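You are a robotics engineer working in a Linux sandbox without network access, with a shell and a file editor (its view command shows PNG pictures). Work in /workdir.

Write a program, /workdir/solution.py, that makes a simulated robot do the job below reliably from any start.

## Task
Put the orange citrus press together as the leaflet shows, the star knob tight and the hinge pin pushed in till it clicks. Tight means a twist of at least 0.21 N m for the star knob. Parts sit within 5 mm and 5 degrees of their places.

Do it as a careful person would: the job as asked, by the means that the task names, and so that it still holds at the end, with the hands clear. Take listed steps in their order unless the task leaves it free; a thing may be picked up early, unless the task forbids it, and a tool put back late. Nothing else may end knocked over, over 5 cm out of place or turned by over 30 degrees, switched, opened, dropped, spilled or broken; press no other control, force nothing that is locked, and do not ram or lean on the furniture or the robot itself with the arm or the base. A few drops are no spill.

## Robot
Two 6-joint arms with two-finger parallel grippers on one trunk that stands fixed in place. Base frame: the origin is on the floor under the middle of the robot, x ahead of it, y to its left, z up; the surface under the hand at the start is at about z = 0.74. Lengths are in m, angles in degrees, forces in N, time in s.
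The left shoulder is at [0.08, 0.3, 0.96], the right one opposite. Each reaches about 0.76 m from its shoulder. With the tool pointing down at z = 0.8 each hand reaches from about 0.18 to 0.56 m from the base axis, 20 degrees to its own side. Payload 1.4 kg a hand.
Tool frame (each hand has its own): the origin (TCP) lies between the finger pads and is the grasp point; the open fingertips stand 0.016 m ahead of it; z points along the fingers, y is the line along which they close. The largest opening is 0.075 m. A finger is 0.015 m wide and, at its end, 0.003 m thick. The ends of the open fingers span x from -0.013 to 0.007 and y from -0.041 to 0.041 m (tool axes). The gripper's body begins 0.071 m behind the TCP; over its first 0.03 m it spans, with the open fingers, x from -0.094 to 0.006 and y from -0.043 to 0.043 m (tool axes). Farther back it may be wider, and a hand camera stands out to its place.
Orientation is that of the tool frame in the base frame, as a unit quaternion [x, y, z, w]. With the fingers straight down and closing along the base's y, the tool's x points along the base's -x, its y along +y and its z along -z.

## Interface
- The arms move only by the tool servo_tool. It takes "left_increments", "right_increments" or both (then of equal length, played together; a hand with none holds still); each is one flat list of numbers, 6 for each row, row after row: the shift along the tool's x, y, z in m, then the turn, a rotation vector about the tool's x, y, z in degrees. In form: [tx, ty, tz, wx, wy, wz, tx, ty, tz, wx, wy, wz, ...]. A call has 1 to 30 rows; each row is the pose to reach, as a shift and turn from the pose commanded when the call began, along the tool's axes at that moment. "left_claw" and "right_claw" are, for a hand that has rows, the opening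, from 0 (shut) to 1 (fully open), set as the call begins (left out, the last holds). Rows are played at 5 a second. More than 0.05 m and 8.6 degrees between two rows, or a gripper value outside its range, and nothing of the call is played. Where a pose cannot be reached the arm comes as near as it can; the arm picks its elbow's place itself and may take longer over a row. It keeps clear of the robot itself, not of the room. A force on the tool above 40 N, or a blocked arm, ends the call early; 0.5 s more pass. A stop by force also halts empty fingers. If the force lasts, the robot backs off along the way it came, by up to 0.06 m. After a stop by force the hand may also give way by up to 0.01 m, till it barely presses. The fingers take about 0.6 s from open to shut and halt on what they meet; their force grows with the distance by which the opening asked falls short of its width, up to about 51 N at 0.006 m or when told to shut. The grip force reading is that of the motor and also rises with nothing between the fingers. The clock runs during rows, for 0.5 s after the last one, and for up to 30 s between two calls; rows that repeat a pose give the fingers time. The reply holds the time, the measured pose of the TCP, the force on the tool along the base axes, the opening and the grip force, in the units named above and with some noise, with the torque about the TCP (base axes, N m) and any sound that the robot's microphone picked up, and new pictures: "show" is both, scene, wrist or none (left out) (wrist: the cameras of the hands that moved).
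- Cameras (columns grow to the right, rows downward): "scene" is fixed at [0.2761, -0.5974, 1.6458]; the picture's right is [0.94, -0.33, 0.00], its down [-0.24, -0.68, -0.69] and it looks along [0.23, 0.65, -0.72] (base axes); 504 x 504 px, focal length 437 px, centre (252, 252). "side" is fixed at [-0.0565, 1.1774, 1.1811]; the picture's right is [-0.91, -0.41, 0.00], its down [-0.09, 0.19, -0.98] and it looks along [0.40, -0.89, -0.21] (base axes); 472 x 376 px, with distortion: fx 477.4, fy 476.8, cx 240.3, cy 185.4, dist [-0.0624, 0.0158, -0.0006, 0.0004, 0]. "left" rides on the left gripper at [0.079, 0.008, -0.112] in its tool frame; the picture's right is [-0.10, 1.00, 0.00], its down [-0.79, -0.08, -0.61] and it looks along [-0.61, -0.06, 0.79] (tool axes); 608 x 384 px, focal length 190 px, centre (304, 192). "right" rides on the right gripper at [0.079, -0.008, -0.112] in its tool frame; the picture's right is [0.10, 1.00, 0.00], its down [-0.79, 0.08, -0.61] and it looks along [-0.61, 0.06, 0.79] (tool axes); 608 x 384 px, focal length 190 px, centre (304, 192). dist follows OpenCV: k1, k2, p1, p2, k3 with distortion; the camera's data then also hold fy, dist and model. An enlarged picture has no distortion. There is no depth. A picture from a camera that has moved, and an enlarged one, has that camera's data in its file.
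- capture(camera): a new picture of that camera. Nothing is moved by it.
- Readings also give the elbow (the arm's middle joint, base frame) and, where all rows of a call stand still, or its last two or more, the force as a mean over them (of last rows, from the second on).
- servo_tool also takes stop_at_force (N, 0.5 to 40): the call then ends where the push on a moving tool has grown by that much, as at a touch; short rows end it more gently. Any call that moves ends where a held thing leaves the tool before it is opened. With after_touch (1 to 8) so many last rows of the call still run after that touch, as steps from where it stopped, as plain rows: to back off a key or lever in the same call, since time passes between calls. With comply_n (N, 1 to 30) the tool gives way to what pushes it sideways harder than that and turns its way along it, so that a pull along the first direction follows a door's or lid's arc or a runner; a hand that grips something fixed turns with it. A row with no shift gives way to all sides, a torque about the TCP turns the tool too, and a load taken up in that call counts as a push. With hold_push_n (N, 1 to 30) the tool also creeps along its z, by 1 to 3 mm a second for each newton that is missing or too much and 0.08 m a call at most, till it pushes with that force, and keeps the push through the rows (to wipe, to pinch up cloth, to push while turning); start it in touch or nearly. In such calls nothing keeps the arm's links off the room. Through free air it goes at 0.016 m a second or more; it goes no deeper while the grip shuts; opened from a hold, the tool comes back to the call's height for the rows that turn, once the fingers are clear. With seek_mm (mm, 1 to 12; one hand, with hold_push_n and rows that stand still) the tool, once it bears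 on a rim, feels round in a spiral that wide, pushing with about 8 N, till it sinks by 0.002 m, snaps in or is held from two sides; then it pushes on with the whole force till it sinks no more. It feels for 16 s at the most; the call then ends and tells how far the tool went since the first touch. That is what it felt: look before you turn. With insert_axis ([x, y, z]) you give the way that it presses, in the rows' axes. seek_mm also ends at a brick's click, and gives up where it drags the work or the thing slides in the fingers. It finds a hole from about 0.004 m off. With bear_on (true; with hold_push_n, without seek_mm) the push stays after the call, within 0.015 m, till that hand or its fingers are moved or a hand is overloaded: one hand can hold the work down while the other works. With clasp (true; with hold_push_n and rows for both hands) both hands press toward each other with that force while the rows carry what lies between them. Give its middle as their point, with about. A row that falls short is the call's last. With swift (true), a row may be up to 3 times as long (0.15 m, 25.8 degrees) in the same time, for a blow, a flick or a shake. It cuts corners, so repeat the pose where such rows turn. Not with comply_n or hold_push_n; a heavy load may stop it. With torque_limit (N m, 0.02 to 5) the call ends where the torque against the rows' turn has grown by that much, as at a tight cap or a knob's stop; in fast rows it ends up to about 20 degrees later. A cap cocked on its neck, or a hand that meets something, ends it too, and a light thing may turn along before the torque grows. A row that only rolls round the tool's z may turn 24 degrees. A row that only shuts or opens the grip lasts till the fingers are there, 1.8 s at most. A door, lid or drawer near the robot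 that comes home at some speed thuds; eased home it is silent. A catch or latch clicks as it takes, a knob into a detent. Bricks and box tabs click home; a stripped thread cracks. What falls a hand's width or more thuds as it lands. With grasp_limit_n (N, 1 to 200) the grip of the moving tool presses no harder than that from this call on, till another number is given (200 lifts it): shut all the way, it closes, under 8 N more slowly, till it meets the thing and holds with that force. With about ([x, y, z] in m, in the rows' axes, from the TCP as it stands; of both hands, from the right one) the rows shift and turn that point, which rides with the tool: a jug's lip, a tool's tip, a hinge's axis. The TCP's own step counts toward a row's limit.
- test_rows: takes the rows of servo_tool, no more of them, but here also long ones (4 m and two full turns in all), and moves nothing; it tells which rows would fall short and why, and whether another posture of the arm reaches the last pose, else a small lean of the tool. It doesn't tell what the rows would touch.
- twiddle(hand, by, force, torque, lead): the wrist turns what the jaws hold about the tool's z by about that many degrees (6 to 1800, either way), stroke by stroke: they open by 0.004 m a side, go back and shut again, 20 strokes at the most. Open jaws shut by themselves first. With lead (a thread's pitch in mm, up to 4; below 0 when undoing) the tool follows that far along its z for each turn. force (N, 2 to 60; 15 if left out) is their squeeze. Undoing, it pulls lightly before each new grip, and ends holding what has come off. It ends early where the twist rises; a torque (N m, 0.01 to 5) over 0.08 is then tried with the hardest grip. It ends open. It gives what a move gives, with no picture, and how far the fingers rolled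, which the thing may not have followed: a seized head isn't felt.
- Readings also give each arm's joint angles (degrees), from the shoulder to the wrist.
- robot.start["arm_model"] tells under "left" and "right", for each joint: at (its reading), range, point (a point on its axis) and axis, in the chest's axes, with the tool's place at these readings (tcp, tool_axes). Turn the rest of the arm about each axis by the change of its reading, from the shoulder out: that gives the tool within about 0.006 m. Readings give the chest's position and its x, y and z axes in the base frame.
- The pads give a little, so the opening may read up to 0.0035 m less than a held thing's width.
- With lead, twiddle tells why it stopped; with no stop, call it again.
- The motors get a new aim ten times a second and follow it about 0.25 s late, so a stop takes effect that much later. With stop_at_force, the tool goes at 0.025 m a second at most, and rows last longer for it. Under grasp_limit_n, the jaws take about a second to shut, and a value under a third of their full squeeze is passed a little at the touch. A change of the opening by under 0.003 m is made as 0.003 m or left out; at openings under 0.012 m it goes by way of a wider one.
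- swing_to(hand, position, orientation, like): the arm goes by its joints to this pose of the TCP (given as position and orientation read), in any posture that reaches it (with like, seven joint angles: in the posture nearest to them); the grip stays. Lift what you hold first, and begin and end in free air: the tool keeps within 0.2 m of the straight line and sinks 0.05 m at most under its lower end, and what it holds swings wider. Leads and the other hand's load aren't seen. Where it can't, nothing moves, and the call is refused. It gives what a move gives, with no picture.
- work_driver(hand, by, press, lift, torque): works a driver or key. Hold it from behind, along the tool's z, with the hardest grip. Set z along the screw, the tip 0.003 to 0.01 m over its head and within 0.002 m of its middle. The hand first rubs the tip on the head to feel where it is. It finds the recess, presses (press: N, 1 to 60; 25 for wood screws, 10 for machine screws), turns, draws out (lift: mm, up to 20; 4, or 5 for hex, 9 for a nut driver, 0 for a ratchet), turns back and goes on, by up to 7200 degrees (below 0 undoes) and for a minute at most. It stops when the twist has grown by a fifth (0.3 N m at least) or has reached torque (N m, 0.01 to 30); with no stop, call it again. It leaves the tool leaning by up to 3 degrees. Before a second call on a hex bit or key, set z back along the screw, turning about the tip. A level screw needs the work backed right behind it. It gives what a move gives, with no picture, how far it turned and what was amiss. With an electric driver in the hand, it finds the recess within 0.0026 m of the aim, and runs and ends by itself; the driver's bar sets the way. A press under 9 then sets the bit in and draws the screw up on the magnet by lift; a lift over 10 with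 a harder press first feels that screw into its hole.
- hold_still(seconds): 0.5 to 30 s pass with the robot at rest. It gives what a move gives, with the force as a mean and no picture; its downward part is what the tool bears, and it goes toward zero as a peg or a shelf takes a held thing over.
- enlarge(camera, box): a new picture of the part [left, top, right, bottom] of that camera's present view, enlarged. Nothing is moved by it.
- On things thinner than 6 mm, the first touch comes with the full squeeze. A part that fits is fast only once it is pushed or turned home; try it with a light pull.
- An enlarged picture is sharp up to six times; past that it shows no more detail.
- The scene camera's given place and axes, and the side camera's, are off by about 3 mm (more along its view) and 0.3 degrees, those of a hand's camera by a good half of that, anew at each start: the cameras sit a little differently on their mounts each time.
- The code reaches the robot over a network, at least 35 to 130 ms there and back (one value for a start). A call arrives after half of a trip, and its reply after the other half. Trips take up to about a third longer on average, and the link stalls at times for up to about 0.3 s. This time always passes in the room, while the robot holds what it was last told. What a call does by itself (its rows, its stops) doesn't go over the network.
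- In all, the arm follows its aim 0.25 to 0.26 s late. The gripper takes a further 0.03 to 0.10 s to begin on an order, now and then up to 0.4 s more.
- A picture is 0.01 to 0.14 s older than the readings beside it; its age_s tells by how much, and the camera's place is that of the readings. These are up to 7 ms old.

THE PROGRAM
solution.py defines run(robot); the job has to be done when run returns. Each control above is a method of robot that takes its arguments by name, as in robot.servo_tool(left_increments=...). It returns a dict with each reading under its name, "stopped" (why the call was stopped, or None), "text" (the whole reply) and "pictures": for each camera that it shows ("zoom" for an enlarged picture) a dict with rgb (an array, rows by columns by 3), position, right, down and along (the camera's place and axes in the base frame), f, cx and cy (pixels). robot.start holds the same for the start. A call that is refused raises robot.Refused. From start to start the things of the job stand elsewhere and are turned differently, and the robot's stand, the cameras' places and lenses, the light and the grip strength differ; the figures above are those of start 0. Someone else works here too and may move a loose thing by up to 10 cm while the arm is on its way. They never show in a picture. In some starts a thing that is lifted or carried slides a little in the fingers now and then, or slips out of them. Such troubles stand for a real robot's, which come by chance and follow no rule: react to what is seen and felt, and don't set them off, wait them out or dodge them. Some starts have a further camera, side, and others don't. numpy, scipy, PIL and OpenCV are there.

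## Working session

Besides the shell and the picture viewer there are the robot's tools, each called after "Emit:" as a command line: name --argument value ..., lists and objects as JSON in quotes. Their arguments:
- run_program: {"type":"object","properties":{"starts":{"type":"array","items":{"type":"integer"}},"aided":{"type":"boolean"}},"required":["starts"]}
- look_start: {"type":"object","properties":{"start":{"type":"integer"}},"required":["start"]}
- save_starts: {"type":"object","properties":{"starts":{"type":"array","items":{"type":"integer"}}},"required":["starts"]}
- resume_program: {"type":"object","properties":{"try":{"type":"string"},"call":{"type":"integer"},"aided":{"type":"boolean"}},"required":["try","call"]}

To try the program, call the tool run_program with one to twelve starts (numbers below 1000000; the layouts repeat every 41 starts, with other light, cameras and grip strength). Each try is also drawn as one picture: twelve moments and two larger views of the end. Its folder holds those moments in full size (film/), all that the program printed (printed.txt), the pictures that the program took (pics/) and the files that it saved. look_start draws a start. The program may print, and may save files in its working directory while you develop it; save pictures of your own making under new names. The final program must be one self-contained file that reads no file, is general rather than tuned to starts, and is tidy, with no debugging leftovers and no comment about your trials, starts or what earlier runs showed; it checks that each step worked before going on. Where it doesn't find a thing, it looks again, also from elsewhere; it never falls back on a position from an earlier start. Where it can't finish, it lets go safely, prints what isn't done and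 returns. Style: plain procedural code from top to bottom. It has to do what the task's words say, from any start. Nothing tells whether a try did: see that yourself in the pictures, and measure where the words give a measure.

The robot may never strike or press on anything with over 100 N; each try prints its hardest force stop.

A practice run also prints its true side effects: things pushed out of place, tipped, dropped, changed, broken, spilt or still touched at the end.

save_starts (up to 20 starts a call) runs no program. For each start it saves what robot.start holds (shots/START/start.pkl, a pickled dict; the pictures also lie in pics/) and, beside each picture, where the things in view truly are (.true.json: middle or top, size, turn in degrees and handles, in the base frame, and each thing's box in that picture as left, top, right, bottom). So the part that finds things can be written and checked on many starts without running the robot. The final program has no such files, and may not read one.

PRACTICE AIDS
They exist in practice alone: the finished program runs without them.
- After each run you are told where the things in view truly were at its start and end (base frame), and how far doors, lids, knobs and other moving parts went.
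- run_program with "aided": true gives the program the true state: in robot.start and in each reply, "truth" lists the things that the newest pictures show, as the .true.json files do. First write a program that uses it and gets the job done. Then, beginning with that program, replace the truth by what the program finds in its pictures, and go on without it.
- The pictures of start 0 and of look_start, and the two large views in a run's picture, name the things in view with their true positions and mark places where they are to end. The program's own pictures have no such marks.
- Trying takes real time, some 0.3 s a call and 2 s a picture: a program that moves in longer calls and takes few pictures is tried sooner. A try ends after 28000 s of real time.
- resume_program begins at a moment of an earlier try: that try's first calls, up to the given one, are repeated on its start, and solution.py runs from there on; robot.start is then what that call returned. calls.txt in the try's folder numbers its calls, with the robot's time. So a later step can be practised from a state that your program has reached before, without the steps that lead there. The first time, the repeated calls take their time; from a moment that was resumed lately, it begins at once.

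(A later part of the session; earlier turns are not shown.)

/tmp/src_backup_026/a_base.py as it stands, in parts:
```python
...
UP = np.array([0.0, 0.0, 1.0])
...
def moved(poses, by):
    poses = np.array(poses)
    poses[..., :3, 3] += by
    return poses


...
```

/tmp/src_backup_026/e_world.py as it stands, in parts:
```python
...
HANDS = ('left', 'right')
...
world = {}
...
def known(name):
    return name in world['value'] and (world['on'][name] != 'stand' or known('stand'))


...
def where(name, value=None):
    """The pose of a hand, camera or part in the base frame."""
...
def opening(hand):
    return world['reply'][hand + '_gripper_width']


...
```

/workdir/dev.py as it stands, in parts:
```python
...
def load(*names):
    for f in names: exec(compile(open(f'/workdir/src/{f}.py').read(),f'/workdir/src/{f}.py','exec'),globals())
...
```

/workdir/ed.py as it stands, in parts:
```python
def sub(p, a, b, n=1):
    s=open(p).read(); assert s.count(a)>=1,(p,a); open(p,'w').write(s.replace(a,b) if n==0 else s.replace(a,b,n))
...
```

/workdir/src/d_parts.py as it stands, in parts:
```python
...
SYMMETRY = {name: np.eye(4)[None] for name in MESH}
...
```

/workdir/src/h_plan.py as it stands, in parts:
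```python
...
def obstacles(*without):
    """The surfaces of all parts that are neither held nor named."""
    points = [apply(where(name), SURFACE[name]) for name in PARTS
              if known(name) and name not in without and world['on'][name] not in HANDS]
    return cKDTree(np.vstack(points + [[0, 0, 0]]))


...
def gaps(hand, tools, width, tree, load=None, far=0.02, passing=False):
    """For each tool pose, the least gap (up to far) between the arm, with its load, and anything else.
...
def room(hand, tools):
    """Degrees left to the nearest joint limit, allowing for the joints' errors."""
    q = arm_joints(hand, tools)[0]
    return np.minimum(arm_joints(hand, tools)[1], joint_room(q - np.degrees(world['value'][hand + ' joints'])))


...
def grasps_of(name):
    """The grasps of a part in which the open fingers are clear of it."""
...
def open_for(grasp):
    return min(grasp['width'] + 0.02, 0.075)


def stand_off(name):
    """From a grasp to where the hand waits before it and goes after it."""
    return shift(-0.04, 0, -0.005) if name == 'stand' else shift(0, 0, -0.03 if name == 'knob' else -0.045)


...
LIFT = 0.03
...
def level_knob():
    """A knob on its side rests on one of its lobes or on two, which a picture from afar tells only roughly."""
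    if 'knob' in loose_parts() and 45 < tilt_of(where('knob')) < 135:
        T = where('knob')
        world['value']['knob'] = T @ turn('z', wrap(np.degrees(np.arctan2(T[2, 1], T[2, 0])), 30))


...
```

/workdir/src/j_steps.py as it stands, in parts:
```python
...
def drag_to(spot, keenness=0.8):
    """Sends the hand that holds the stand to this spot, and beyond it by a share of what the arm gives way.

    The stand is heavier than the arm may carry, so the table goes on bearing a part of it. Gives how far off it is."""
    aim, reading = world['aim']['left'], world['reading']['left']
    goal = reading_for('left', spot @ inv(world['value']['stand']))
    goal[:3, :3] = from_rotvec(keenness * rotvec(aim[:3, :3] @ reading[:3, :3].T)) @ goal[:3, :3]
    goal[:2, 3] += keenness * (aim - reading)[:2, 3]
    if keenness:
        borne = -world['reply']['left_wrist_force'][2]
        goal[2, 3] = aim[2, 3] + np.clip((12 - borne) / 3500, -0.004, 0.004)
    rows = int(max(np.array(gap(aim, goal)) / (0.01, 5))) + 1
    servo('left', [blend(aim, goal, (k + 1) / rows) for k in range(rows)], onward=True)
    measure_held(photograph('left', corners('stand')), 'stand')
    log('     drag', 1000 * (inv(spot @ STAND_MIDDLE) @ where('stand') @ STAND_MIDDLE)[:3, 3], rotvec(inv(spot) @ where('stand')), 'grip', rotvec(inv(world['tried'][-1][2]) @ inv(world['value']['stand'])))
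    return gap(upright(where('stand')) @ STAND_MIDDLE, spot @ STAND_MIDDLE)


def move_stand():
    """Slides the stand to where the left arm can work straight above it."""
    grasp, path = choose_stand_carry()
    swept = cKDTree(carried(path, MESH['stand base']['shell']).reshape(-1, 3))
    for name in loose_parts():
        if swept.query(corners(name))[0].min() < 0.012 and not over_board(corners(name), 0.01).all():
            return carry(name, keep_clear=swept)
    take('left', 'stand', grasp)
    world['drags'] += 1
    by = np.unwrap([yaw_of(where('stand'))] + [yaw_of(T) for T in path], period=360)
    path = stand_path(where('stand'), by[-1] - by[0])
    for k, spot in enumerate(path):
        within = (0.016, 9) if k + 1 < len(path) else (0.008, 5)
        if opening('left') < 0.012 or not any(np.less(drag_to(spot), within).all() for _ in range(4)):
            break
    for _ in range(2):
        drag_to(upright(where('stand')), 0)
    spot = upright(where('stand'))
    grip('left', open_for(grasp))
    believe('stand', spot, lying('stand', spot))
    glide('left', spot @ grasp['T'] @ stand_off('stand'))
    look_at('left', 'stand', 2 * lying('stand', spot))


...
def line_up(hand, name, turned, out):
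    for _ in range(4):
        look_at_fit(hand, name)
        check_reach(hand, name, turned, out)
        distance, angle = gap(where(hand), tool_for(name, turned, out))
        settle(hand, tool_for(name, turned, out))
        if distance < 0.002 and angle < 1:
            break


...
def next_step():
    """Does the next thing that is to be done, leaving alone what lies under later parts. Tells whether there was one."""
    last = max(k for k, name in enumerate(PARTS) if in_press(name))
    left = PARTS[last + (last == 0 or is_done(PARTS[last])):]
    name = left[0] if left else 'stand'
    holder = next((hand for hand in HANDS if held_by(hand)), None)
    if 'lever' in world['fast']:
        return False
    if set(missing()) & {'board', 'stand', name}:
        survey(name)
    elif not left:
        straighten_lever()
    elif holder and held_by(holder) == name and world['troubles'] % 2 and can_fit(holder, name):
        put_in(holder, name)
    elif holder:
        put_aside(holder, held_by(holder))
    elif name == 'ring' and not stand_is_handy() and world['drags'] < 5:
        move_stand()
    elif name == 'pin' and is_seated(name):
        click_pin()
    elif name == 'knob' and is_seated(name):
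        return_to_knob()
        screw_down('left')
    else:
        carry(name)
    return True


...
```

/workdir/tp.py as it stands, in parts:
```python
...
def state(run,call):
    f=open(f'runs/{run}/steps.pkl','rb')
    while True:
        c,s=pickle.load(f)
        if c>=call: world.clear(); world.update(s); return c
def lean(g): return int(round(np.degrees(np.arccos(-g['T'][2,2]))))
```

```bash
cd /workdir; python3 - <<'E'
from ed import *
p='src/j_steps.py'
sub(p,"np.clip((12 - borne) / 3500, -0.004, 0.004)","np.clip((13.5 - borne) / 3000, -0.004, 0.004)")
sub(p,"""    for k, spot in enumerate(path):
        within = (0.016, 9) if k + 1 < len(path) else (0.008, 5)
        if opening('left') < 0.012 or not any(np.less(drag_to(spot), within).all() for _ in range(4)):
            break
""","""    for _ in range(4):
        if world['reply']['left_wrist_force'][2] > -12:
            drag_to(path[0])
    for k, spot in enumerate(path[1:], 2):
        within = (0.016, 9) if k < len(path) else (0.008, 5)
        if opening('left') < 0.012 or not any(np.less(drag_to(spot), within).all() for _ in range(5)):
            break
""")
sub(p,"world['drags'] < 5","world['drags'] < 8")
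E
cat tp.py t23.py; ./lg.sh 031_start105 185 260 q | tail -40; cat src/d_parts.py
```

```text
from dev import *
import dev
load('e_world','f_look','g_search','h_plan','i_move'); from dev import *
def state(run,call):
    f=open(f'runs/{run}/steps.pkl','rb')
    while True:
        c,s=pickle.load(f)
        if c>=call: world.clear(); world.update(s); return c
def lean(g): return int(round(np.degrees(np.arccos(-g['T'][2,2]))))
from tp import *
state('025_start23',190)
t=time.time(); w=choose_carry('knob'); print(w['hand'],lean(w['grasp']),w['cost'],time.time()-t)
m444 #255 s knob NO sc0.21 ev-4 su5 co0.00 len67
m445 #255 s knob NO sc0.20 ev-4 su4 co0.00 len49
m446 #255 s knob NO sc0.20 ev-1 su2 co0.00 len37
m447 #255 s knob NO sc0.38 ev-1 su4 co0.46 len45
m448 #255 s knob NO sc0.18 ev-3 su3 co0.00 len33
m449 #255 s knob NO sc0.29 ev1 su1 co0.00 len42
m450 #255 s knob NO sc0.37 ev1 su0 co0.00 len46
m451 #255 s knob NO sc0.29 ev-0 su2 co0.00 len44
m452 #255 s knob NO sc0.42 ev0 su3 co0.00 len38
m453 #255 s knob NO sc0.32 ev1 su1 co0.00 len44
m454 #255 s knob NO sc0.23 ev0 su1 co0.17 len39
m455 #257 s knob NO sc0.28 ev3 su1 co0.95 len104
m456 #255 s knob NO sc0.22 ev-3 su4 co0.00 len36
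m457 #256 s knob NO sc0.18 ev-0 su1 co0.99 len103
m458 #257 s knob NO sc0.16 ev-0 su1 co1.00 len105
m459 #257 s knob NO sc0.27 ev2 su1 co0.95 len107
m460 #256 s knob NO sc0.21 ev1 su0 co0.99 len100
m461 #257 s knob NO sc0.17 ev0 su0 co1.00 len105
m462 #256 s knob NO sc0.16 ev-1 su1 co0.99 len105
cpu 3.0s
#258 s l n27 off [1.6 0.7 -0. ] 0.4 F[-4 3 -4] w44.4
find(left . knob . 0.3) #259
m464 #260 l knob NO sc0.32 ev1 su2 co0.96 len76
m465 #260 l knob NO sc0.39 ev1 su4 co0.82 len80
m466 #260 l knob NO sc0.27 ev1 su1 co0.93 len69
m467 #260 l knob NO sc0.30 ev1 su2 co0.86 len80
m468 #260 l knob NO sc0.22 ev-1 su2 co0.80 len74
m469 #260 l knob NO sc0.26 ev1 su1 co0.95 len76
m470 #260 l knob NO sc0.39 ev2 su3 co0.83 len81
m472 #260 l knob NO sc0.40 ev1 su3 co0.86 len73
m473 #260 l knob NO sc0.27 ev-1 su3 co0.92 len85
m474 #260 l knob NO sc0.36 ev1 su3 co0.87 len78
m475 #260 l knob NO sc0.23 ev0 su1 co0.94 len75
m476 #260 l knob NO sc0.12 ev-1 su0 co0.87 len81
m477 #260 l knob NO sc0.30 ev-0 su3 co0.91 len81
m478 #260 l knob NO sc0.20 ev0 su1 co0.96 len85
m479 #260 l knob NO sc0.33 ev-1 su4 co0.84 len68
m480 #260 l knob NO sc0.36 ev-1 su5 co0.92 len79
m481 #260 l knob NO sc0.18 ev-1 su1 co0.90 len77
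m482 #260 l knob NO sc0.36 ev-0 su4 co0.84 len82


# ---------------------------------------------------------------- the parts (outlines in mm)

ALONG_X, ALONG_Y = turn('y', 90), turn('x', -90)


def fork_ear(y0, y1):
    a = np.radians(np.linspace(-90, 90, 11))
    outer = np.vstack([[15, 11], np.stack([30 + 10.4 * np.cos(a), 21.3 + 10.4 * np.sin(a)], 1), [15, 31.6], [15, 21.3]])
    a = np.concatenate([[-2.4], a, [2.4, np.pi]])
    inner = np.stack([30 + 4.2 * np.cos(a), 21.3 + 4.2 * np.sin(a)], 1)
    return loft([np.stack([o[:, 0], np.full(len(o), y), o[:, 1]], 1)
                 for o, y in ((outer, y0), (outer, y1), (inner, y1), (inner, y0))], ORANGE, hollow=True)


def stand_foot(inset, z):
    return oblong(-33 + inset, 148.7 - inset, 57.9 - inset, z, 39.6 - inset, 6)


def stud_hole(z):
    return circle(4.6, z, 16) @ rot('z', -11.25)


FOOT = [loft([stand_foot(2.5, 3), stand_foot(0, 5.5), stand_foot(0, 12.6), stand_foot(1.3, 15.6), stand_foot(4.3, 17)],
             ORANGE, sharp=60),
        lathe([(36.2, 17), (36.2, 17.5)], BLACK, x=85),
        loft([square(23.7, 17, 5, 3), square(17, 30, 4, 3), square(16.8, 46, 3, 3)], ORANGE)]
MESH = {
    'stand base': mesh(*FOOT),
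    'stand': mesh(
        *FOOT,
        loft([square(9.8, 46), square(9.8, 196.6), square(8.2, 200)], STEEL, sharp=20),
        loft([square(16, 105.7, 1.5), square(16, 112, 1.5)], STEEL),
        lathe([(3.7, 200), (3.7, 218), (2.2, 220)], STEEL, n=12, sharp=60)),
    'ring': mesh(
        loft([square(16.5, 0, 4, 3), square(16.5, 36, 4, 3), square(10.2, 36, 0.01, 3), square(10.2, 0, 0.01, 3)],
             ORANGE, hollow=True),
        lathe([(49.2, 0), (49.2, 11.6), (41.1, 11.6), (41.1, 0)], ORANGE, hollow=True, n=48, x=85),
        slab([(15.5, 0.6), (37.3, 0.6), (37.3, 10.1), (15.5, 30.2)], -6.8, 6.8, ORANGE)),
    'funnel': mesh(
        lathe([(15.6, 0), (15.6, 8), (39.5, 20.5), (39.5, 32.5), (47, 32.5), (47, 50), (45, 50), (45, 35), (37.7, 35),
               (37.7, 23), (14.1, 9), (14.1, 0)], STEEL, hollow=True, n=40)),
    'cone': mesh(
        lathe([(43, 1.7), (43, 2)], STEEL, n=48),
        lathe([(24.6, 2), (24.2, 13.5), (20.6, 21.5), (15.3, 29.5), (6.9, 36.5), (1, 41)], STEEL, n=24, sharp=100),
        *[loft([oblong(28.3, 39, 1.2, 1.9), oblong(28.3, 39, 1.2, 2.02)], BLACK, place=turn('z', 15 * k))
          for k in range(24)]),
    'head': mesh(
        loft([square(16.1, 0.4, 2.6, 3), square(16.1, 28.3, 2.6, 3)], ORANGE),
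        loft([square(16.3, 28.3, 0.4, 3), square(16.3, 35.6, 0.4, 3), stud_hole(35.6), stud_hole(28.3)], ORANGE, hollow=True),
        fork_ear(6.6, 14.5), fork_ear(-14.5, -6.6),
        loft([oblong(15, 39, 14.5, 0.4), oblong(15, 39, 14.5, 9.5)], ORANGE)),
    'knob': mesh(
        loft([lobed(r, 3.1, 6, z, 36) for r, z in ((15.45, 10.2), (15.85, 10.6), (15.85, 20.4), (13.3, 23))], BLACK),
        lathe([(9.8, 0), (9.8, 10.2)], BLACK, n=20)),
    'lever': mesh(
        lathe([(10.4, -6), (10.4, 6), (4.1, 6), (4.1, -6)], ORANGE, hollow=True, place=ALONG_Y, n=20),
        loft([oblong(5.5, 132.5, 5.6, -6.9), oblong(5.5, 132.5, 5.6, 7.1)], ORANGE),
        lathe([(9.3, 131.4), (10.4, 132.5), (11.1, 187.2), (7.6, 190.8)], BLACK, place=ALONG_X, n=16, sharp=60),
        lathe([(37.5, -62), (35.6, -52), (32.5, -42), (27.4, -32), (17.7, -22), (5.2, -15.8), (5.2, -6.9)], STEEL,
              n=24, x=55)),
    'pin': mesh(
        loft([circle(10.1, -21.5, 6), circle(11.1, -20.5, 6), circle(11.1, -1, 6), circle(10.1, 0, 6)], BLACK,
             place=ALONG_X @ turn('z', 30)),
        lathe([(3.6, 0), (3.6, 30), (1.3, 36.8)], STEEL, place=ALONG_X, n=12, sharp=60)),
    'board': mesh(loft([oblong(-150, 150, 180, 0), oblong(-150, 150, 180, 9)], GREY)),
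}
PARTS = ('stand', 'ring', 'funnel', 'cone', 'head', 'knob', 'lever', 'pin')
TITLE = dict(stand='stand', ring='ring arm', funnel='funnel', cone='reamer cone', head='fork head', knob='star knob',
             lever='lever', pin='hinge pin', board='board')
SURFACE = {name: cloud(MESH[name], 0.003) for name in PARTS}
MESH = {name: dict(m, shell=cloud(m, spacing), skin=cloud(m, spacing, corners=False))
        for name, m in MESH.items() for spacing in [0.012 if np.ptp(m['V']) > 0.07 else 0.007]}
TABLE, BOARD_TOP = 0.74, 0.749

# The turns that leave a part looking the same.
SYMMETRY = {name: np.eye(4)[None] for name in MESH}
SYMMETRY.update({name: np.array([turn(axis, 360 * k / n) for k in range(n)])
                 for name, axis, n in (('funnel', 'z', 24), ('cone', 'z', 24), ('knob', 'z', 6), ('pin', 'x', 6))})

# Where each part belongs in the stand's frame, and the part that it goes onto.
PLACE = dict(stand=np.eye(4), ring=shift(0, 0, 0.112), funnel=shift(0.085, 0, 0.091), cone=shift(0.085, 0, 0.126),
             head=shift(0, 0, 0.172), knob=shift(0, 0, 0.208), lever=shift(0.03, 0, 0.1933),
             pin=shift(0.03, -0.0146, 0.1933) @ turn('z', 90))
MATE = dict(ring='stand', funnel='ring', cone='funnel', head='stand', knob='stand', lever='head', pin='head')

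# How far from its place a part's straight way in begins, and how far from it the close fit begins.
ENTRY = dict(ring=0.113, funnel=0.04, cone=0.022, head=0.053, knob=0.017, lever=0.043, pin=0.042)
MOUTH = dict(ring=0.088, funnel=0.012, cone=0.014, head=0.028, knob=0.012, lever=0.021, pin=0.037)
# How far from their places the knob and the pin stop when they are merely put in, and the knob's twist in N m.
LOOSE = dict(knob=0.008, pin=0.016)
TIGHT = 0.45
HOME_SPAN = 0.0507

# How a part can lie, turned from upright about its x and then its y: the usual ways, some of them partly on the
# board's edge, and the ways in which it may land after a fall.
RESTS = dict({name: [(0, 0)] for name in MESH}, funnel=[(0, 0), (0, 41), (0, 22)],
             knob=[(0, 0), (0, 90), (180, 0), (0, 62)], lever=[(0, 0), (0, 34), (0, 11), (14, 32), (-14, 32)])
FALLEN = dict(ring=[(180, 11.6)], funnel=[(180, 0)], cone=[(0, 132)], head=[(90, 0), (-90, 0), (0, -90), (180, 0)],
              knob=[(90, 0), (65, 0)], lever=[(112, 0), (-112, 0)], pin=[(0, 14), (0, -90)])
# The ways in which a part can be put down for another grasp.
STEADY = dict(ring=[(0, 0), (180, 11.6)], funnel=[(0, 0), (0, 41)], cone=[(0, 0)], head=[(0, 0), (90, 0), (-90, 0)],
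              knob=[(0, 0), (90, 0)], lever=[(0, 0)], pin=[(0, 0)])


def rest_pose(name, rest):
    """A part lying in that way, with its middle over the origin and its lowest point at z = 0."""
    T = turn('y', rest[1]) @ turn('x', rest[0])
    V = apply(T, MESH[name]['V'])
    middle = (V.min(0) + V.max(0)) / 2
    return shift(-middle[0], -middle[1], 0 if rest == (0, 0) and name in ('stand', 'cone') else -V[:, 2].min()) @ T


# ---------------------------------------------------------------- the gripper (mm, tool frame)

# Along a finger: z, the x of its sloping back, and its thickness. Its front is at x = 7.
FINGER = np.array([(16, -13, 3), (-8, -35, 9), (-28, -55, 19), (-42, -75, 25), (-62, -94, 25)], float)
PALM = -47


def finger(side, width, grow=0.0):
    half = 500 * width
    rings = [np.array([(x, side * y, z + (grow if z > 0 else 0)) for x, y in (
        (7 + grow, half - grow), (back - grow, half - grow), (back - grow, half + thick + grow),
        (7 + grow, half + thick + grow))]) for z, back, thick in FINGER]
    return loft(rings, HIDING)


def gripper_body():
    return [loft([oblong(-95, 7, 44, PALM), oblong(-95, 7, 44, -82)], HIDING),
            lathe([(33, -82), (33, -190)], HIDING, n=8, x=-44)]


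def gripper_mesh(width):
    return mesh(finger(1, width, 0.7), finger(-1, width, 0.7), *gripper_body())


def gripper_points():
    """Points on the shut gripper, the side to which each moves as it opens, and the margin that each wants."""
    fine, coarse = cloud(mesh(finger(1, 0)), 0.004), cloud(mesh(finger(1, 0)), 0.014)
    one = np.vstack([fine[fine[:, 2] > 0.002], coarse[coarse[:, 2] < 0]])
    body = cloud(mesh(gripper_body()[0], loft([oblong(68, 99, 20, -102), oblong(68, 99, 20, -136)], HIDING),
                      loft([oblong(-10, 68, 6, -114), oblong(-10, 68, 6, -126)], HIDING)), 0.022)
    points = np.vstack([one, one * [1, -1, 1], body])
    side = np.repeat([1, -1, 0], [len(one), len(one), len(body)])
    return points, side, np.interp(points[:, 2], [-0.11, -0.08, -0.02, 0.002], [0.012, 0.003, 0.0015, 0])


SLAB_FRONT, SLAB_MIDDLE, SLAB_HALF = 0.165, 0.82, 0.037  # The slab that bears the arms.
SLAB = mesh(loft([oblong(0, 1000 * SLAB_FRONT, 420, 1000 * (SLAB_MIDDLE + side * SLAB_HALF)) for side in (-1, 1)], HIDING))
GRIPPER = gripper_points()
GRIPPER_TIPS = np.array([(7, 0, 16), (-13, 0, 16), (-75, 0, -42), (-44, 44, -47), (-44, -44, -47), (99, 0, -102)]) / 1000
```

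```bash
cd /workdir; grep -n -E "TROUBLE|knob" runs/031_start105/log.txt | grep -v " NO " | cut -c1-260 | head -30; cat runs/031_start105/printed.txt | head; python3 - <<'E'
import pickle
t=pickle.load(open('/workdir/truth.pkl','rb'))
print(type(t)); 
for k in (12,23,34,35,31):
    print(k, [x for x in (t[k] if isinstance(t[k],list) else t[k].items()) if 'knob' in str(x)[:60]])
E
ls runs/031_start105/pics | tail -30 | head -40
```

```text
47:find(scene . knob . 0.3) #20
73:find(scene . knob . 0.45) #23
184:TROUBLE the ring arm is not where it was
198:find(left . knob . 0.45) #69
612:survey(knob) #226
614:find(scene . knob . 0.3) #229
639:find(scene . knob . 0.45) #231
665:find(left . knob . 0.3) #236
666:  m326 #237 l knob ok sc0.59 ev9 su1 co0.78 len91 d[5.  3.5 0.4][-1.  -1.9  1.5] 0.1s
674:  m334 #237 l knob ok sc0.49 ev7 su0 co0.88 len85 d[-1.3 -0.3  2.8][-0.8  2.5  2.5] 0.1s
677:  m337 #237 l knob ok sc0.58 ev5 su5 co0.89 len92 d[-1.4  3.7  1. ][ 8.3 14.5 -2.6] 0.1s
690:TROUBLE no hand can take the star knob and bring it on
693:survey(knob) #238
694:find(scene . knob . 0.3) #240
719:find(scene . knob . 0.45) #243
745:find(left . knob . 0.3) #248
746:  m395 #249 l knob ok sc0.58 ev9 su1 co0.80 len94 d[ 3.6  3.5 -0.4][-1.4 -1.4  0.5] 0.1s
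754:  m403 #249 l knob ok sc0.49 ev7 su0 co0.84 len86 d[-2.   0.3  1.8][-1.8  3.6  3. ] 0.1s
756:  m405 #249 l knob ok sc0.58 ev5 su5 co0.88 len91 d[-2.2  4.4  0.6][ 8.6 14.2 -2.9] 0.1s
769:TROUBLE no hand can take the star knob and bring it on
772:survey(knob) #250
773:find(scene . knob . 0.3) #252
798:find(scene . knob . 0.45) #254
825:find(left . knob . 0.3) #259
826:  m463 #260 l knob ok sc0.58 ev9 su1 co0.77 len88 d[3.9 3.1 1.4][-1.  -1.4  0.4] 0.1s
834:  m471 #260 l knob ok sc0.48 ev6 su0 co0.83 len83 d[-1.9 -0.1  0.8][-1.5  3.4  3.2] 0.1s
853:TROUBLE no hand can take the star knob and bring it on
856:survey(knob) #262
857:find(scene . knob . 0.3) #264
882:find(scene . knob . 0.45) #267
Not done: star knob, lever, hinge pin. no hand can take the star knob and bring it on
<class 'dict'>
12 [('star knob', {'name': 'star knob', 'centre': [0.319, -0.133, 0.754], 'size': [0.032, 0.028, 0.023], 'yaw': -84.0, 'tilt': 90, 'foot_top_z': [0.733, 0.775], 'box': [75, 113, 103, 130]})]
23 [('star knob', {'name': 'star knob', 'centre': [0.17, -0.174, 0.754], 'size': [0.032, 0.028, 0.023], 'yaw': 95.0, 'tilt': 90, 'foot_top_z': [0.74, 0.768], 'box': [64, 0, 97, 15]})]
34 [('star knob', {'name': 'star knob', 'centre': [0.285, -0.139, 0.754], 'size': [0.032, 0.028, 0.023], 'yaw': 43.0, 'tilt': 65, 'foot_top_z': [0.73, 0.777], 'box': [183, 126, 201, 142]})]
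35 [('star knob', {'name': 'star knob', 'centre': [0.183, -0.289, 0.754], 'size': [0.032, 0.028, 0.023], 'yaw': 96.0, 'tilt': 90, 'foot_top_z': [0.74, 0.768], 'box': [24, 56, 60, 77]})]
31 [('star knob', {'name': 'star knob', 'centre': [0.448, 0.14, 0.751], 'size': [0.032, 0.028, 0.023], 'yaw': -122.0, 'tilt': 180, 'foot_top_z': [0.74, 0.763], 'box': [265, 155, 281, 171]})]
308_zoom.json
308_zoom.png
310_zoom.json
310_zoom.png
311_zoom.json
311_zoom.png
312_zoom.json
312_zoom.png
313_zoom.json
313_zoom.png
315_zoom.json
315_zoom.png
317_zoom.json
317_zoom.png
318_zoom.json
318_zoom.png
319_zoom.json
319_zoom.png
320_zoom.json
320_zoom.png
321_zoom.json
321_zoom.png
322_zoom.json
322_zoom.png
323_zoom.json
323_zoom.png
325_zoom.json
325_zoom.png
326_zoom.json
326_zoom.png
```

```bash
cd /workdir; sed -n 660,692p runs/031_start105/log.txt | cut -c1-200; python3 rep.py runs/031_start105 326 334 337 395; cat > t23.py <<'E'
from tp import *
import sys
print(state('031_start105',237))
print(known('knob'))
E
python3 t23.py; grep -n "steps.pkl" -B8 -A8 src/y_debug.py | head -60
```

```text
  m322 #234 s knob NO sc0.29 ev2 su1 co0.95 len99 d[3.7 1.9 1.4][ 4.7  0.9 12.2] 0.1s
  m323 #234 s knob NO sc0.18 ev0 su1 co1.00 len104 d[-0.2 -2.4  0.1][-4.2  3.  -2. ] 0.1s
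  m324 #234 s knob NO sc0.28 ev0 su3 co0.85 len102 d[0.3 0.4 2.5][-15.   -1.6   1.8] 0.1s
  m325 #234 s knob NO sc0.25 ev-0 su3 co1.00 len104 d[-4.1 -2.1  0.2][-9.1  7.2  5.3] 0.1s
  #235 s l n27  off [-3.3 -4.3  2.2] 0.6 F[0 0 0] w44.4 
find(left . knob . 0.3) #236
  m326 #237 l knob ok sc0.59 ev9 su1 co0.78 len91 d[5.  3.5 0.4][-1.  -1.9  1.5] 0.1s
  m327 #237 l knob NO sc0.31 ev1 su2 co0.82 len83 d[-2.3  0.7 -0.3][-7.   7.   0.4] 0.1s
  m328 #237 l knob NO sc0.34 ev2 su2 co0.88 len79 d[-6.1  3.1  2.4][ 4.6  7.  -3.9] 0.1s
  m329 #237 l knob NO sc0.33 ev1 su3 co0.90 len78 d[-5.7  3.2  3.9][ 0.5  6.9 14.9] 0.1s
  m330 #237 l knob NO sc0.25 ev1 su1 co0.89 len80 d[-1.8 -3.3 -0.7][ -3.2   2.6 -12.8] 0.1s
  m331 #237 l knob NO sc0.40 ev3 su2 co0.83 len82 d[ 2.  -2.   1.5][ 9.2 -3.8 -9.2] 0.1s
  m332 #237 l knob NO sc0.31 ev-1 su4 co0.89 len79 d[-5.8  0.1 -1.2][12.   4.  17.8] 0.1s
  m333 #237 l knob NO sc0.39 ev1 su4 co0.81 len82 d[ 1.7 -5.5  3.1][-11.   -3.   -8.9] 0.1s
  m334 #237 l knob ok sc0.49 ev7 su0 co0.88 len85 d[-1.3 -0.3  2.8][-0.8  2.5  2.5] 0.1s
  m335 #237 l knob NO sc0.22 ev-1 su2 co0.91 len81 d[-1.5 -1.3 -1. ][-7.2  6.5 10.3] 0.1s
  m336 #237 l knob NO sc0.26 ev1 su1 co0.94 len81 d[-0.4 -0.4  0.7][7.5 2.8 0.3] 0.1s
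  m337 #237 l knob ok sc0.58 ev5 su5 co0.89 len92 d[-1.4  3.7  1. ][ 8.3 14.5 -2.6] 0.1s
  m338 #237 l knob NO sc0.21 ev-0 su1 co0.88 len86 d[ 0.3 -2.2 -2.9][-3.1 -0.7 18.5] 0.1s
  m339 #237 l knob NO sc0.53 ev3 su6 co0.88 len87 d[-1.8  2.2  0.4][15.9  4.7 -2. ] 0.1s
  m340 #237 l knob NO sc0.32 ev-2 su6 co0.91 len83 d[ 3.6  1.3 -3.3][  6.3 -14.9  21.1] 0.1s
  m341 #237 l knob NO sc0.25 ev-0 su2 co0.73 len86 d[-2.   3.2 -3.1][  0.1  10.2 -12. ] 0.1s
  m342 #237 l knob NO sc0.40 ev2 su3 co0.91 len77 d[ 1.8 -5.3 -7.4][-4.7  3.4 -9. ] 0.1s
  m343 #237 l knob NO sc0.26 ev0 su2 co0.86 len80 d[-3.5  3.   0.3][ 6.2  4.5 19. ] 0.1s
  m344 #237 l knob NO sc0.37 ev1 su3 co0.86 len80 d[-0.7 -2.8  6.4][ -2.3 -10.7 -14.4] 0.1s
  m345 #237 l knob NO sc0.16 ev-0 su1 co0.92 len78 d[ 1.2 -0.5 -2.2][ -0.3  -2.8 -10.8] 0.1s
  m346 #237 l knob NO sc0.35 ev1 su4 co0.81 len82 d[ 4.5 -1.  -4.7][  2.6  -7.1 -24.7] 0.1s
    learn m337 err [-3.1 -0.6 -1.4] 
  #238 s l n27  off [-0.  -1.  -0.3] 0.4 F[ 1  1 -1] w44.4 
next_step() #238
TROUBLE no hand can take the star knob and bring it on
recover() #238
next_step() #238
238
True
58-    _learn(name, fit)
59-    log('    learn m%d %s %s' % (fit['n'], _err(name), 'off %.1f %.1f %.1f' % tuple(np.array(off_place(name)) * (1000, 1000, 1)) if name in MATE and known(MATE[name]) and known('stand') and np.linalg.norm((where(name) - place_of(name))[:3, 3]) < 0.13 else ''))
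60-def _traced(name):
61-    f = globals()[name]
62-    def g(*a, **k):
63-        short = [x if isinstance(x, str) else ('lean%.0f w%.0f' % (np.degrees(np.arccos(-x['T'][2, 2])), 1000 * x['width']) if isinstance(x, dict) and 'T' in x else '%.4g' % x if isinstance(x, float) else '.') for x in a]
64-        log('%s(%s) #%d' % (name, ' '.join(short), DBG['calls'])); t = time.process_time()
65-        if name == 'next_step':
66:            with open('steps.pkl', 'ab') as h: pickle.dump((DBG['calls'], _state()), h)
67-        r = f(*a, **k)
68-        if name.startswith(('choose', 'find')) and time.process_time() - t > 3: log('   cpu %.1fs' % (time.process_time() - t))
69-        return r
70-    globals()[name] = g
71-for _n in 'look_below straighten_lever feel_in sway_in lower push_through tighten start_thread next_step take put_down put_aside move_stand line_up bring slide_in leave find survey screw_down click_pin recover find_in_hand give_up_holding'.split():
72-    if _n in globals(): _traced(_n)
73-_run = run
74-def run(robot):Traceback (most recent call last):
  File "/workdir/rep.py", line 24, in <module>
    if 'start' in a: run=a; E=entries(run); continue
                              ~~~~~~~^^^^^
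  File "/workdir/rep.py", line 6, in entries
    with open(f'/workdir/runs/{run}/fits.pkl','rb') as f:
         ~~~~^^^^^^^^^^^^^^^^^^^^^^^^^^^^^^^^^^^^^^
FileNotFoundError: [Errno 2] No such file or directory: '/workdir/runs/runs/031_start105/fits.pkl'
```

View /tmp/m.png

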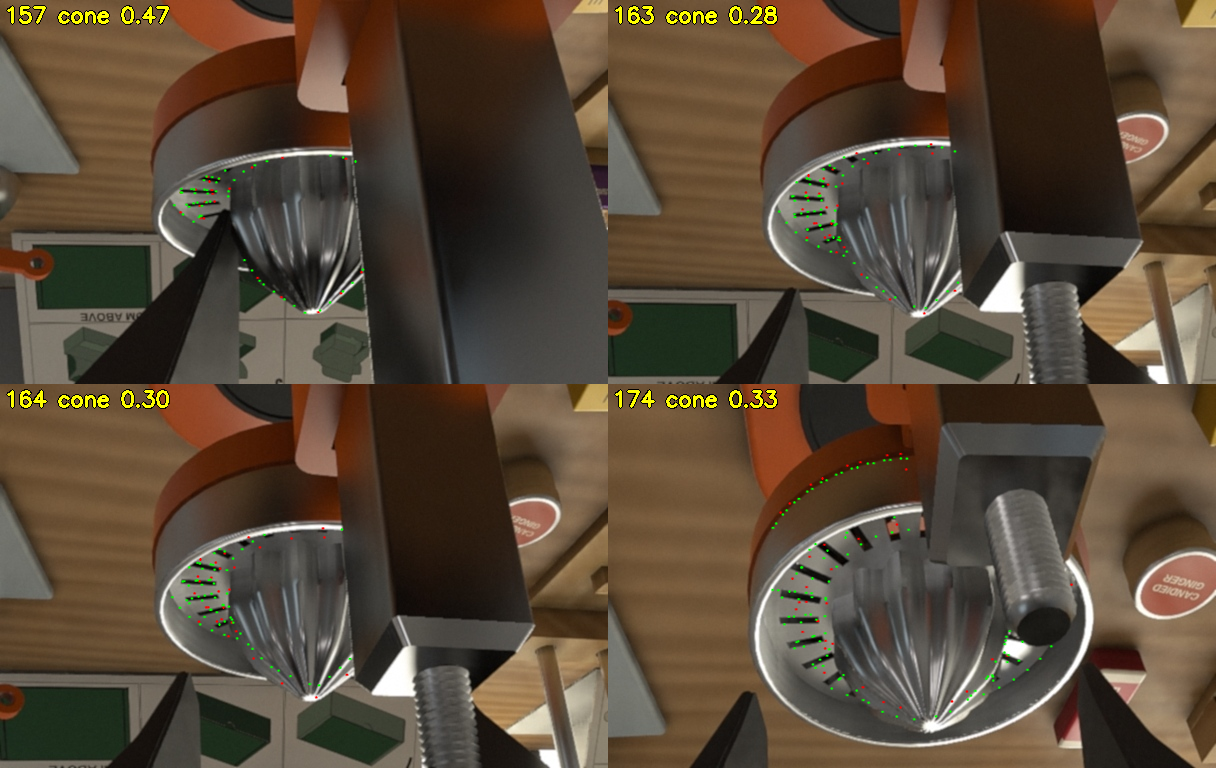

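```bash
cd /workdir; python3 rep.py 031_start105 326 334 337 395; cat src/g_search.py
```

```text
031_start105 326 knob sc0.58 ev9 su1 co0.79 len91 [4.2 2.8 0.2] [-0.9 -1.8  0.7]
031_start105 334 knob sc0.48 ev7 su0 co0.88 len82 [-1.2 -0.2  2.8] [-0.6  2.1  2.8]
031_start105 337 knob sc0.58 ev5 su5 co0.87 len95 [-1.7  3.6  1. ] [ 7.9 15.  -2.9]
031_start105 395 knob sc0.58 ev9 su1 co0.81 len94 [ 3.3  3.2 -0.4] [-1.3 -1.4  0.2]


# ---------------------------------------------------------------- searching

PLAN_PIXEL = 0.0014
AREA = np.array([(0.15, -0.52), (0.76, 0.46)])
TEMPLATES = {}


def plan_view(views, area):
    """Pictures from one camera, joined and redrawn as if it looked straight down on the table."""
    eye = where(views[0]['frame'])
    size = np.ceil((area[1] - area[0])[::-1] / PLAN_PIXEL).astype(int)
    plan = dict(camera=pose(np.array([[0, -1, 0], [-1, 0, 0], [0, 0, -1.0]]), eye[:3, 3]), size=size,
                f=(eye[2, 3] - BOARD_TOP) / PLAN_PIXEL, centre=(area[1] - eye[:2, 3])[::-1] / PLAN_PIXEL)
    u, v = np.meshgrid(np.arange(size[0]), np.arange(size[1]))
    P = apply(inv(eye), np.stack([area[1, 0] - PLAN_PIXEL * v, area[1, 1] - PLAN_PIXEL * u, BOARD_TOP + 0 * u], -1))
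    total, weight = np.zeros((*u.shape, 3), np.float32), np.zeros(u.shape, np.float32)
    for view in views:
        uv = project(view, P).astype(np.float32)
        inside = np.clip(np.minimum(uv, view['size'] - 1 - uv).min(-1), 0, 15) * (P[..., 2] > 0.02)
        blur = max(0.3, 0.3 * PLAN_PIXEL * view['f'] / np.median(P[..., 2].clip(0.1)))
        total += inside[..., None] * cv2.remap(cv2.GaussianBlur(view['rgb'], (0, 0), blur), uv, None, cv2.INTER_CUBIC)
        weight += inside
    plan['seen'] = weight > 0
    rgb = total / np.maximum(weight, 1e-3)[..., None]
    rgb[~plan['seen']] = np.median(rgb[plan['seen']], 0) if plan['seen'].any() else 0
    plan.update(rgb=rgb, layers=layers_of(rgb, 0.6), area=area)
    plan['lens'], plan['maps'] = resampled(plan, 1, 150)
    return plan


def template_from(name, rest, azimuth, elevation):
    """The template of a part that lies in a given way, for a direction of view."""
    key = name, rest, round(azimuth / 15) % 24, round(elevation / 12)
    if key not in TEMPLATES:
        eye = turn('z', 15 * key[2]) @ turn('y', -90 - 12 * key[3]) @ shift(0, 0, -0.7)
        m = MESH.get(name + ' base', MESH[name])
        TEMPLATES[key] = template(dict(f=1000, centre=np.zeros(2)), m, inv(eye) @ rest_pose(name, rest), clip=False)
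    return TEMPLATES[key]


def candidates(plan, name, rests, count):
    """The poses on the table at which a part's templates match a plan view best."""
    eye, to_camera = plan['camera'][:3, 3], inv(plan['camera'])
    tile = min(0.14 * (eye[2] - TABLE), 0.11)
    radius = np.ptp(MESH[name]['V'], axis=0)[:2].max() / 2
    colour = dict(knob=BLACK, pin=BLACK, funnel=STEEL, cone=STEEL, board=GREY).get(name, ORANGE)
    hint = cv2.blur(plan['maps'][24 + colour, 150:-150, 150:-150] * plan['seen'], (6, 6)) > 170
    near_hint = cv2.distanceTransform(np.uint8(~hint), cv2.DIST_L2, 3) * PLAN_PIXEL
    found = []
    for rest in rests:
        lie = rest_pose(name, rest)
        height = min(apply(lie, MESH[name]['V'])[:, 2].max(), 0.07) / 2 * (name != 'stand')
        period = 360 / len(SYMMETRY[name]) if rest in ((0, 0), (180, 0)) and name != 'pin' else 360
        period = 180 if name == 'board' else period
        yaws = np.arange(0, period, 15 if name == 'funnel' else 4 if name == 'cone' and period < 360 else 0.36 / radius)
        yaws -= 90 * (name == 'board')
        level = TABLE if name in ('stand', 'board') else BOARD_TOP
        turned = np.array([turn('z', yaw) @ lie for yaw in yaws])
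        for x in np.arange(plan['area'][0, 0] + tile / 2, plan['area'][1, 0], tile):
            for y in np.arange(plan['area'][0, 1] + tile / 2, plan['area'][1, 1], tile):
                u, v = np.clip(project(plan, apply(to_camera, [x, y, level + height])), 0, plan['size'] - 1).astype(int)
                sight = eye - (x, y, level)
                elevation = np.degrees(np.arcsin(unit(sight)[2]))
                if near_hint[v, u] > 0.7 * (tile + radius) or elevation < 22:
                    continue
                azimuth = np.degrees(np.arctan2(sight[1], sight[0]))
                shapes = [template_from(name, rest, azimuth - yaw, elevation) for yaw in yaws]
                poses = moved(turned, (x, y, level))
                pixel = PLAN_PIXEL * (eye[2] - level - height) / (eye[2] - BOARD_TOP)
                scores, steps = match(plan['lens'], plan['maps'], shapes, to_camera @ poses, tile / 2 / pixel, 2)
                for _ in range(count // 3):
                    k, v, u = np.unravel_index(scores.argmax(), scores.shape)
                    found.append((scores[k, v, u] - 0.02 * (rest != (0, 0)), moved(poses[k], -pixel * np.array([steps[v], steps[u], 0]))))
                    scores[k, max(v - 3, 0):v + 4, max(u - 3, 0):u + 4] = 0
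    found.sort(key=lambda f: -f[0])
    best = []
    for score, T in found:
        if len(best) == count:
            break
        if name not in ('stand', 'board') and not over_board(middle_of(name, T)):
            T = moved(T, (TABLE - BOARD_TOP) * (T[:3, 3] - eye) / (T[2, 3] - eye[2]))
        alike = [np.linalg.norm(middle_of(name, T) - middle_of(name, B)) < 0.012
                 and min(gap(T @ turned, B)[1] for turned in SYMMETRY[name]) < 18 for B in best]
        if not any(alike) and not overlaps(name, T):
            best.append(T)
    return best


def overlaps(name, T):
    """Whether a part at T would take up the room of another one."""
    if name == 'board':
        return False
    near = obstacles(name).query(apply(T, MESH[name]['shell']), distance_upper_bound=0.005)[0]
    return np.isfinite(near).mean() > 0.12


def resting(name, T, metres=0.004, degrees=5):
    """How surely a part is at T, given that it lies there."""
    if name in ('stand', 'board'):
        return in_axes_of(T, spread((metres, metres, 0.0005), (0.15, 0.15, degrees / 2)))
    feet = apply(T, MESH[name]['shell'])
    on_board = over_board(feet[feet[:, 2] < feet[:, 2].min() + 0.012], -0.005)
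    level = known('board') and on_board.all() and (tilt_of(T) < 4 or tilt_of(T) > 176)
    tip = 6 if not level else 1.5
    rolled = spread(0, (0, 0, 12 * (name == 'knob')))
    return rolled + in_axes_of(T, spread((metres, metres, 0.0015 if level else 0.004), (tip, tip, degrees)))


def close_up(camera, name, views):
    """An enlarged picture of where a part is believed to be: one of these views if it will do, else a new one."""
    for view in views:
        uv = project(view, apply(inv(where(view['frame'])), corners(name)))
        if (uv > 10).all() and (uv < view['size'] - 10).all():
            return view
    view = photograph(camera, corners(name), 0.025)
    views += [view] if view else []
    return view


def find(camera, plan, name, rests, least):
    """Looks closely at the places in a plan view where a part may be, and takes the best if it is convincing."""
    views, best = [], None
    for T in candidates(plan, name, rests, 24 if name == 'knob' else 7):
        if best and best['worth'] > least + 0.15 and np.linalg.norm(middle_of(name, T) - middle_of(name, best['guess'])) > 0.06:
            continue
        believe(name, T, resting(name, T))
        view = close_up(camera, name, views)
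        fit = best_fit(view, name) if view else None
        if fit and convincing(fit):
            whole = outline(view, MESH[name], fit['T'], clip=False)
            seen = min(1.0, 1.5 * fit['length'] / (whole['length'] @ whole['weight']))
            fit.update(guess=T, worth=seen * fit['score'] * fit['colour'] - 0.004 * fit['surprise'])
            best = fit if best is None or fit['worth'] > best['worth'] else best
    forget(name)
    if best and best['worth'] > least:
        believe(name, best['guess'], resting(name, best['guess']))
        learn(name, best)
        if name not in ('stand', 'board'):
            rest_on_floor(name)
    return known(name)


def rest_on_floor(name):
    P = apply(where(name), SURFACE[name])
    floor = np.where(over_board(P, -0.003), BOARD_TOP, TABLE)
    k = (P[:, 2] - floor).argmin()
    insist(name, SURFACE[name][k], floor[k], 0.002)


def middle_of(name, T):
    return apply(T, (MESH[name]['V'].min(0) + MESH[name]['V'].max(0)) / 2)
```

View /tmp/m.png

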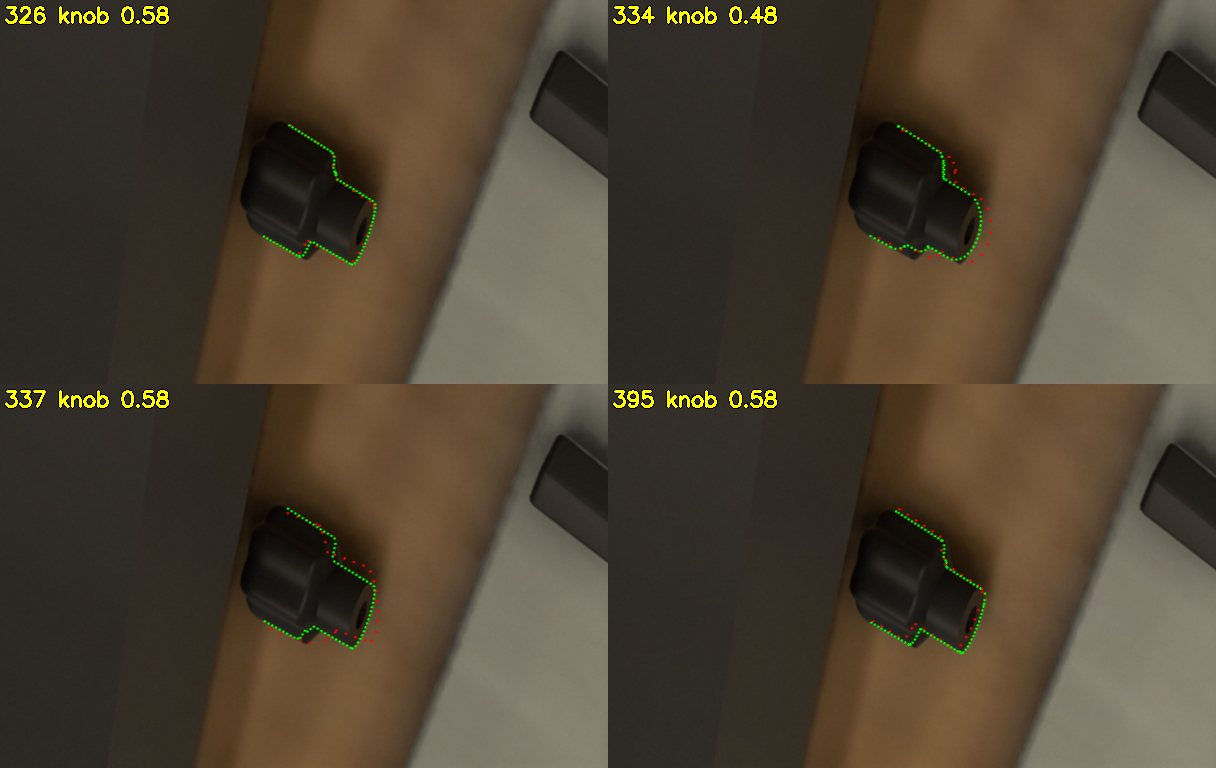

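```bash
cd /workdir; cat > t23.py <<'E'
from tp import *
import sys
def show(run,call):
    state(run,call); 
    T=where('knob'); print('knob',T[:3,3].round(4),'axis',T[:3,2].round(2),'roll',np.degrees(np.arctan2(T[2,1],T[2,0])).round(1))
    level_knob(); T=where('knob')
    G=grasps_of('knob'); tree=obstacles('knob'); rows=[]
    for hand in HANDS:
        for gi,g in enumerate(G):
            for si,S in enumerate(SYMMETRY['knob']):
                tool=T@S@g['T']; st=np.array([tool,tool@stand_off('knob'),moved(tool,LIFT*UP/2),moved(tool,LIFT*UP)])
                r=room(hand,st)
                if r.min()<-12: continue
                gp=gaps(hand,st[:2],open_for(g),tree,far=0.008)
                rows.append((min(gp.min()*1000+2,r.min()-1.5),hand,lean(g),g['width'],si,r.round(0),(1000*gp).round(1),tool[:3,2].round(2),tool[:3,1].round(2)))
    rows.sort(key=lambda r:-r[0])
    for r in rows[:10]: print(*r)
for c in (237,249,260): show('031_start105',c)
E
python3 t23.py
```

```text
knob [ 0.178 -0.175  0.752] axis [-0.97  0.12  0.23] roll -179.4
0.7508020594273888 right 110 0.03 3 [44. 38. 43. 39.] [-1.2  0. ] [-0.55  0.07 -0.83] [0.12 0.99 0.  ]
0.7508020594273888 right 110 0.03 3 [45. 37. 42. 38.] [-1.2  0. ] [-0.55  0.07 -0.83] [0.12 0.99 0.  ]
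0.30000000000000004 right 110 0.03 3 [44. 39. 44. 41.] [-1.7  0. ] [-0.55  0.07 -0.83] [0.12 0.99 0.  ]
0.08404840184874685 right 100 0.03 3 [37. 40. 37. 38.] [-1.9 -0.1] [-0.4   0.05 -0.92] [0.12 0.99 0.  ]
-0.050000000000000266 right 100 0.03 3 [36. 40. 37. 37.] [-2.1 -0.7] [-0.4   0.05 -0.92] [0.12 0.99 0.  ]
-0.17499999999999982 right 100 0.03 3 [36. 39. 36. 37.] [-2.2 -0.7] [-0.4   0.05 -0.92] [0.12 0.99 0.  ]
-1.186140462744354 left 90 0.03 3 [7. 3. 6. 5.] [-3.2 -2.2] [-0.23  0.03 -0.97] [0.12 0.99 0.  ]
-1.186140462744354 right 90 0.03 3 [29. 32. 30. 31.] [-3.2 -2.2] [-0.23  0.03 -0.97] [0.12 0.99 0.  ]
-1.5999999999999992 left 90 0.03 3 [8. 4. 7. 6.] [-3.6 -2.4] [-0.23  0.03 -0.97] [0.12 0.99 0.  ]
-1.5999999999999992 left 90 0.03 3 [7. 4. 7. 6.] [-3.6 -2.2] [-0.23  0.03 -0.97] [0.12 0.99 0.  ]
knob [ 0.178 -0.174  0.752] axis [-0.96  0.12  0.24] roll -179.4
0.7508020594273888 right 110 0.03 3 [45. 38. 42. 39.] [-1.2  0. ] [-0.55  0.07 -0.83] [0.13 0.99 0.  ]
0.7508020594273888 right 110 0.03 3 [45. 37. 41. 38.] [-1.2  0. ] [-0.55  0.07 -0.83] [0.13 0.99 0.  ]
0.27611467148561974 right 110 0.03 3 [44. 39. 44. 40.] [-1.7  0. ] [-0.55  0.07 -0.83] [0.13 0.99 0.  ]
0.1476763635548206 right 100 0.03 3 [37. 41. 38. 38.] [-1.9  0. ] [-0.4   0.05 -0.91] [0.13 0.99 0.  ]
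-0.050000000000000266 right 100 0.03 3 [37. 40. 37. 37.] [-2.1 -0.7] [-0.4   0.05 -0.91] [0.13 0.99 0.  ]
-0.050000000000000266 right 100 0.03 3 [37. 40. 37. 38.] [-2.1 -0.7] [-0.4   0.05 -0.91] [0.13 0.99 0.  ]
-0.6932734888613576 left 90 0.03 3 [7. 3. 6. 5.] [-2.7 -2.2] [-0.24  0.03 -0.97] [0.13 0.99 0.  ]
-0.6932734888613576 right 90 0.03 3 [30. 33. 30. 31.] [-2.7 -2.2] [-0.24  0.03 -0.97] [0.13 0.99 0.  ]
-1.4798973216983513 left 90 0.03 3 [7. 4. 7. 6.] [-3.5 -2.2] [-0.24  0.03 -0.97] [0.13 0.99 0.  ]
-1.4798973216983513 right 90 0.03 3 [29. 32. 30. 31.] [-3.5 -2.2] [-0.24  0.03 -0.97] [0.13 0.99 0.  ]
knob [ 0.177 -0.175  0.754] axis [-1.   -0.04  0.03] roll -179.8
0.7508020594273888 right 120 0.03 3 [45. 37. 42. 39.] [-1.2  0. ] [-0.52 -0.02 -0.85] [-0.04  1.    0.  ]
0.7508020594273888 right 120 0.03 3 [44. 36. 41. 38.] [-1.2  0. ] [-0.52 -0.02 -0.85] [-0.04  1.    0.  ]
0.30000000000000004 right 120 0.03 3 [45. 38. 43. 40.] [-1.7  0. ] [-0.52 -0.02 -0.85] [-0.04  1.    0.  ]
0.08404840184874685 left 110 0.03 3 [8. 4. 7. 7.] [-1.9 -0.3] [-0.37 -0.02 -0.93] [-0.04  1.    0.  ]
0.08404840184874685 right 110 0.03 3 [38. 41. 38. 39.] [-1.9 -0.3] [-0.37 -0.02 -0.93] [-0.04  1.    0.  ]
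-0.050000000000000266 left 110 0.03 3 [8. 5. 8. 8.] [-2.1 -0.7] [-0.37 -0.02 -0.93] [-0.04  1.    0.  ]
-0.050000000000000266 left 110 0.03 3 [8. 5. 8. 7.] [-2.1 -0.7] [-0.37 -0.02 -0.93] [-0.04  1.    0.  ]
-0.050000000000000266 right 110 0.03 3 [37. 40. 37. 38.] [-2.1 -0.7] [-0.37 -0.02 -0.93] [-0.04  1.    0.  ]
-0.050000000000000266 right 110 0.03 3 [37. 40. 38. 38.] [-2.1 -0.7] [-0.37 -0.02 -0.93] [-0.04  1.    0.  ]
-1.5999999999999992 left 100 0.03 3 [14. 12. 13. 13.] [-3.6 -2.6] [-0.2  -0.01 -0.98] [-0.04  1.    0.  ]
```

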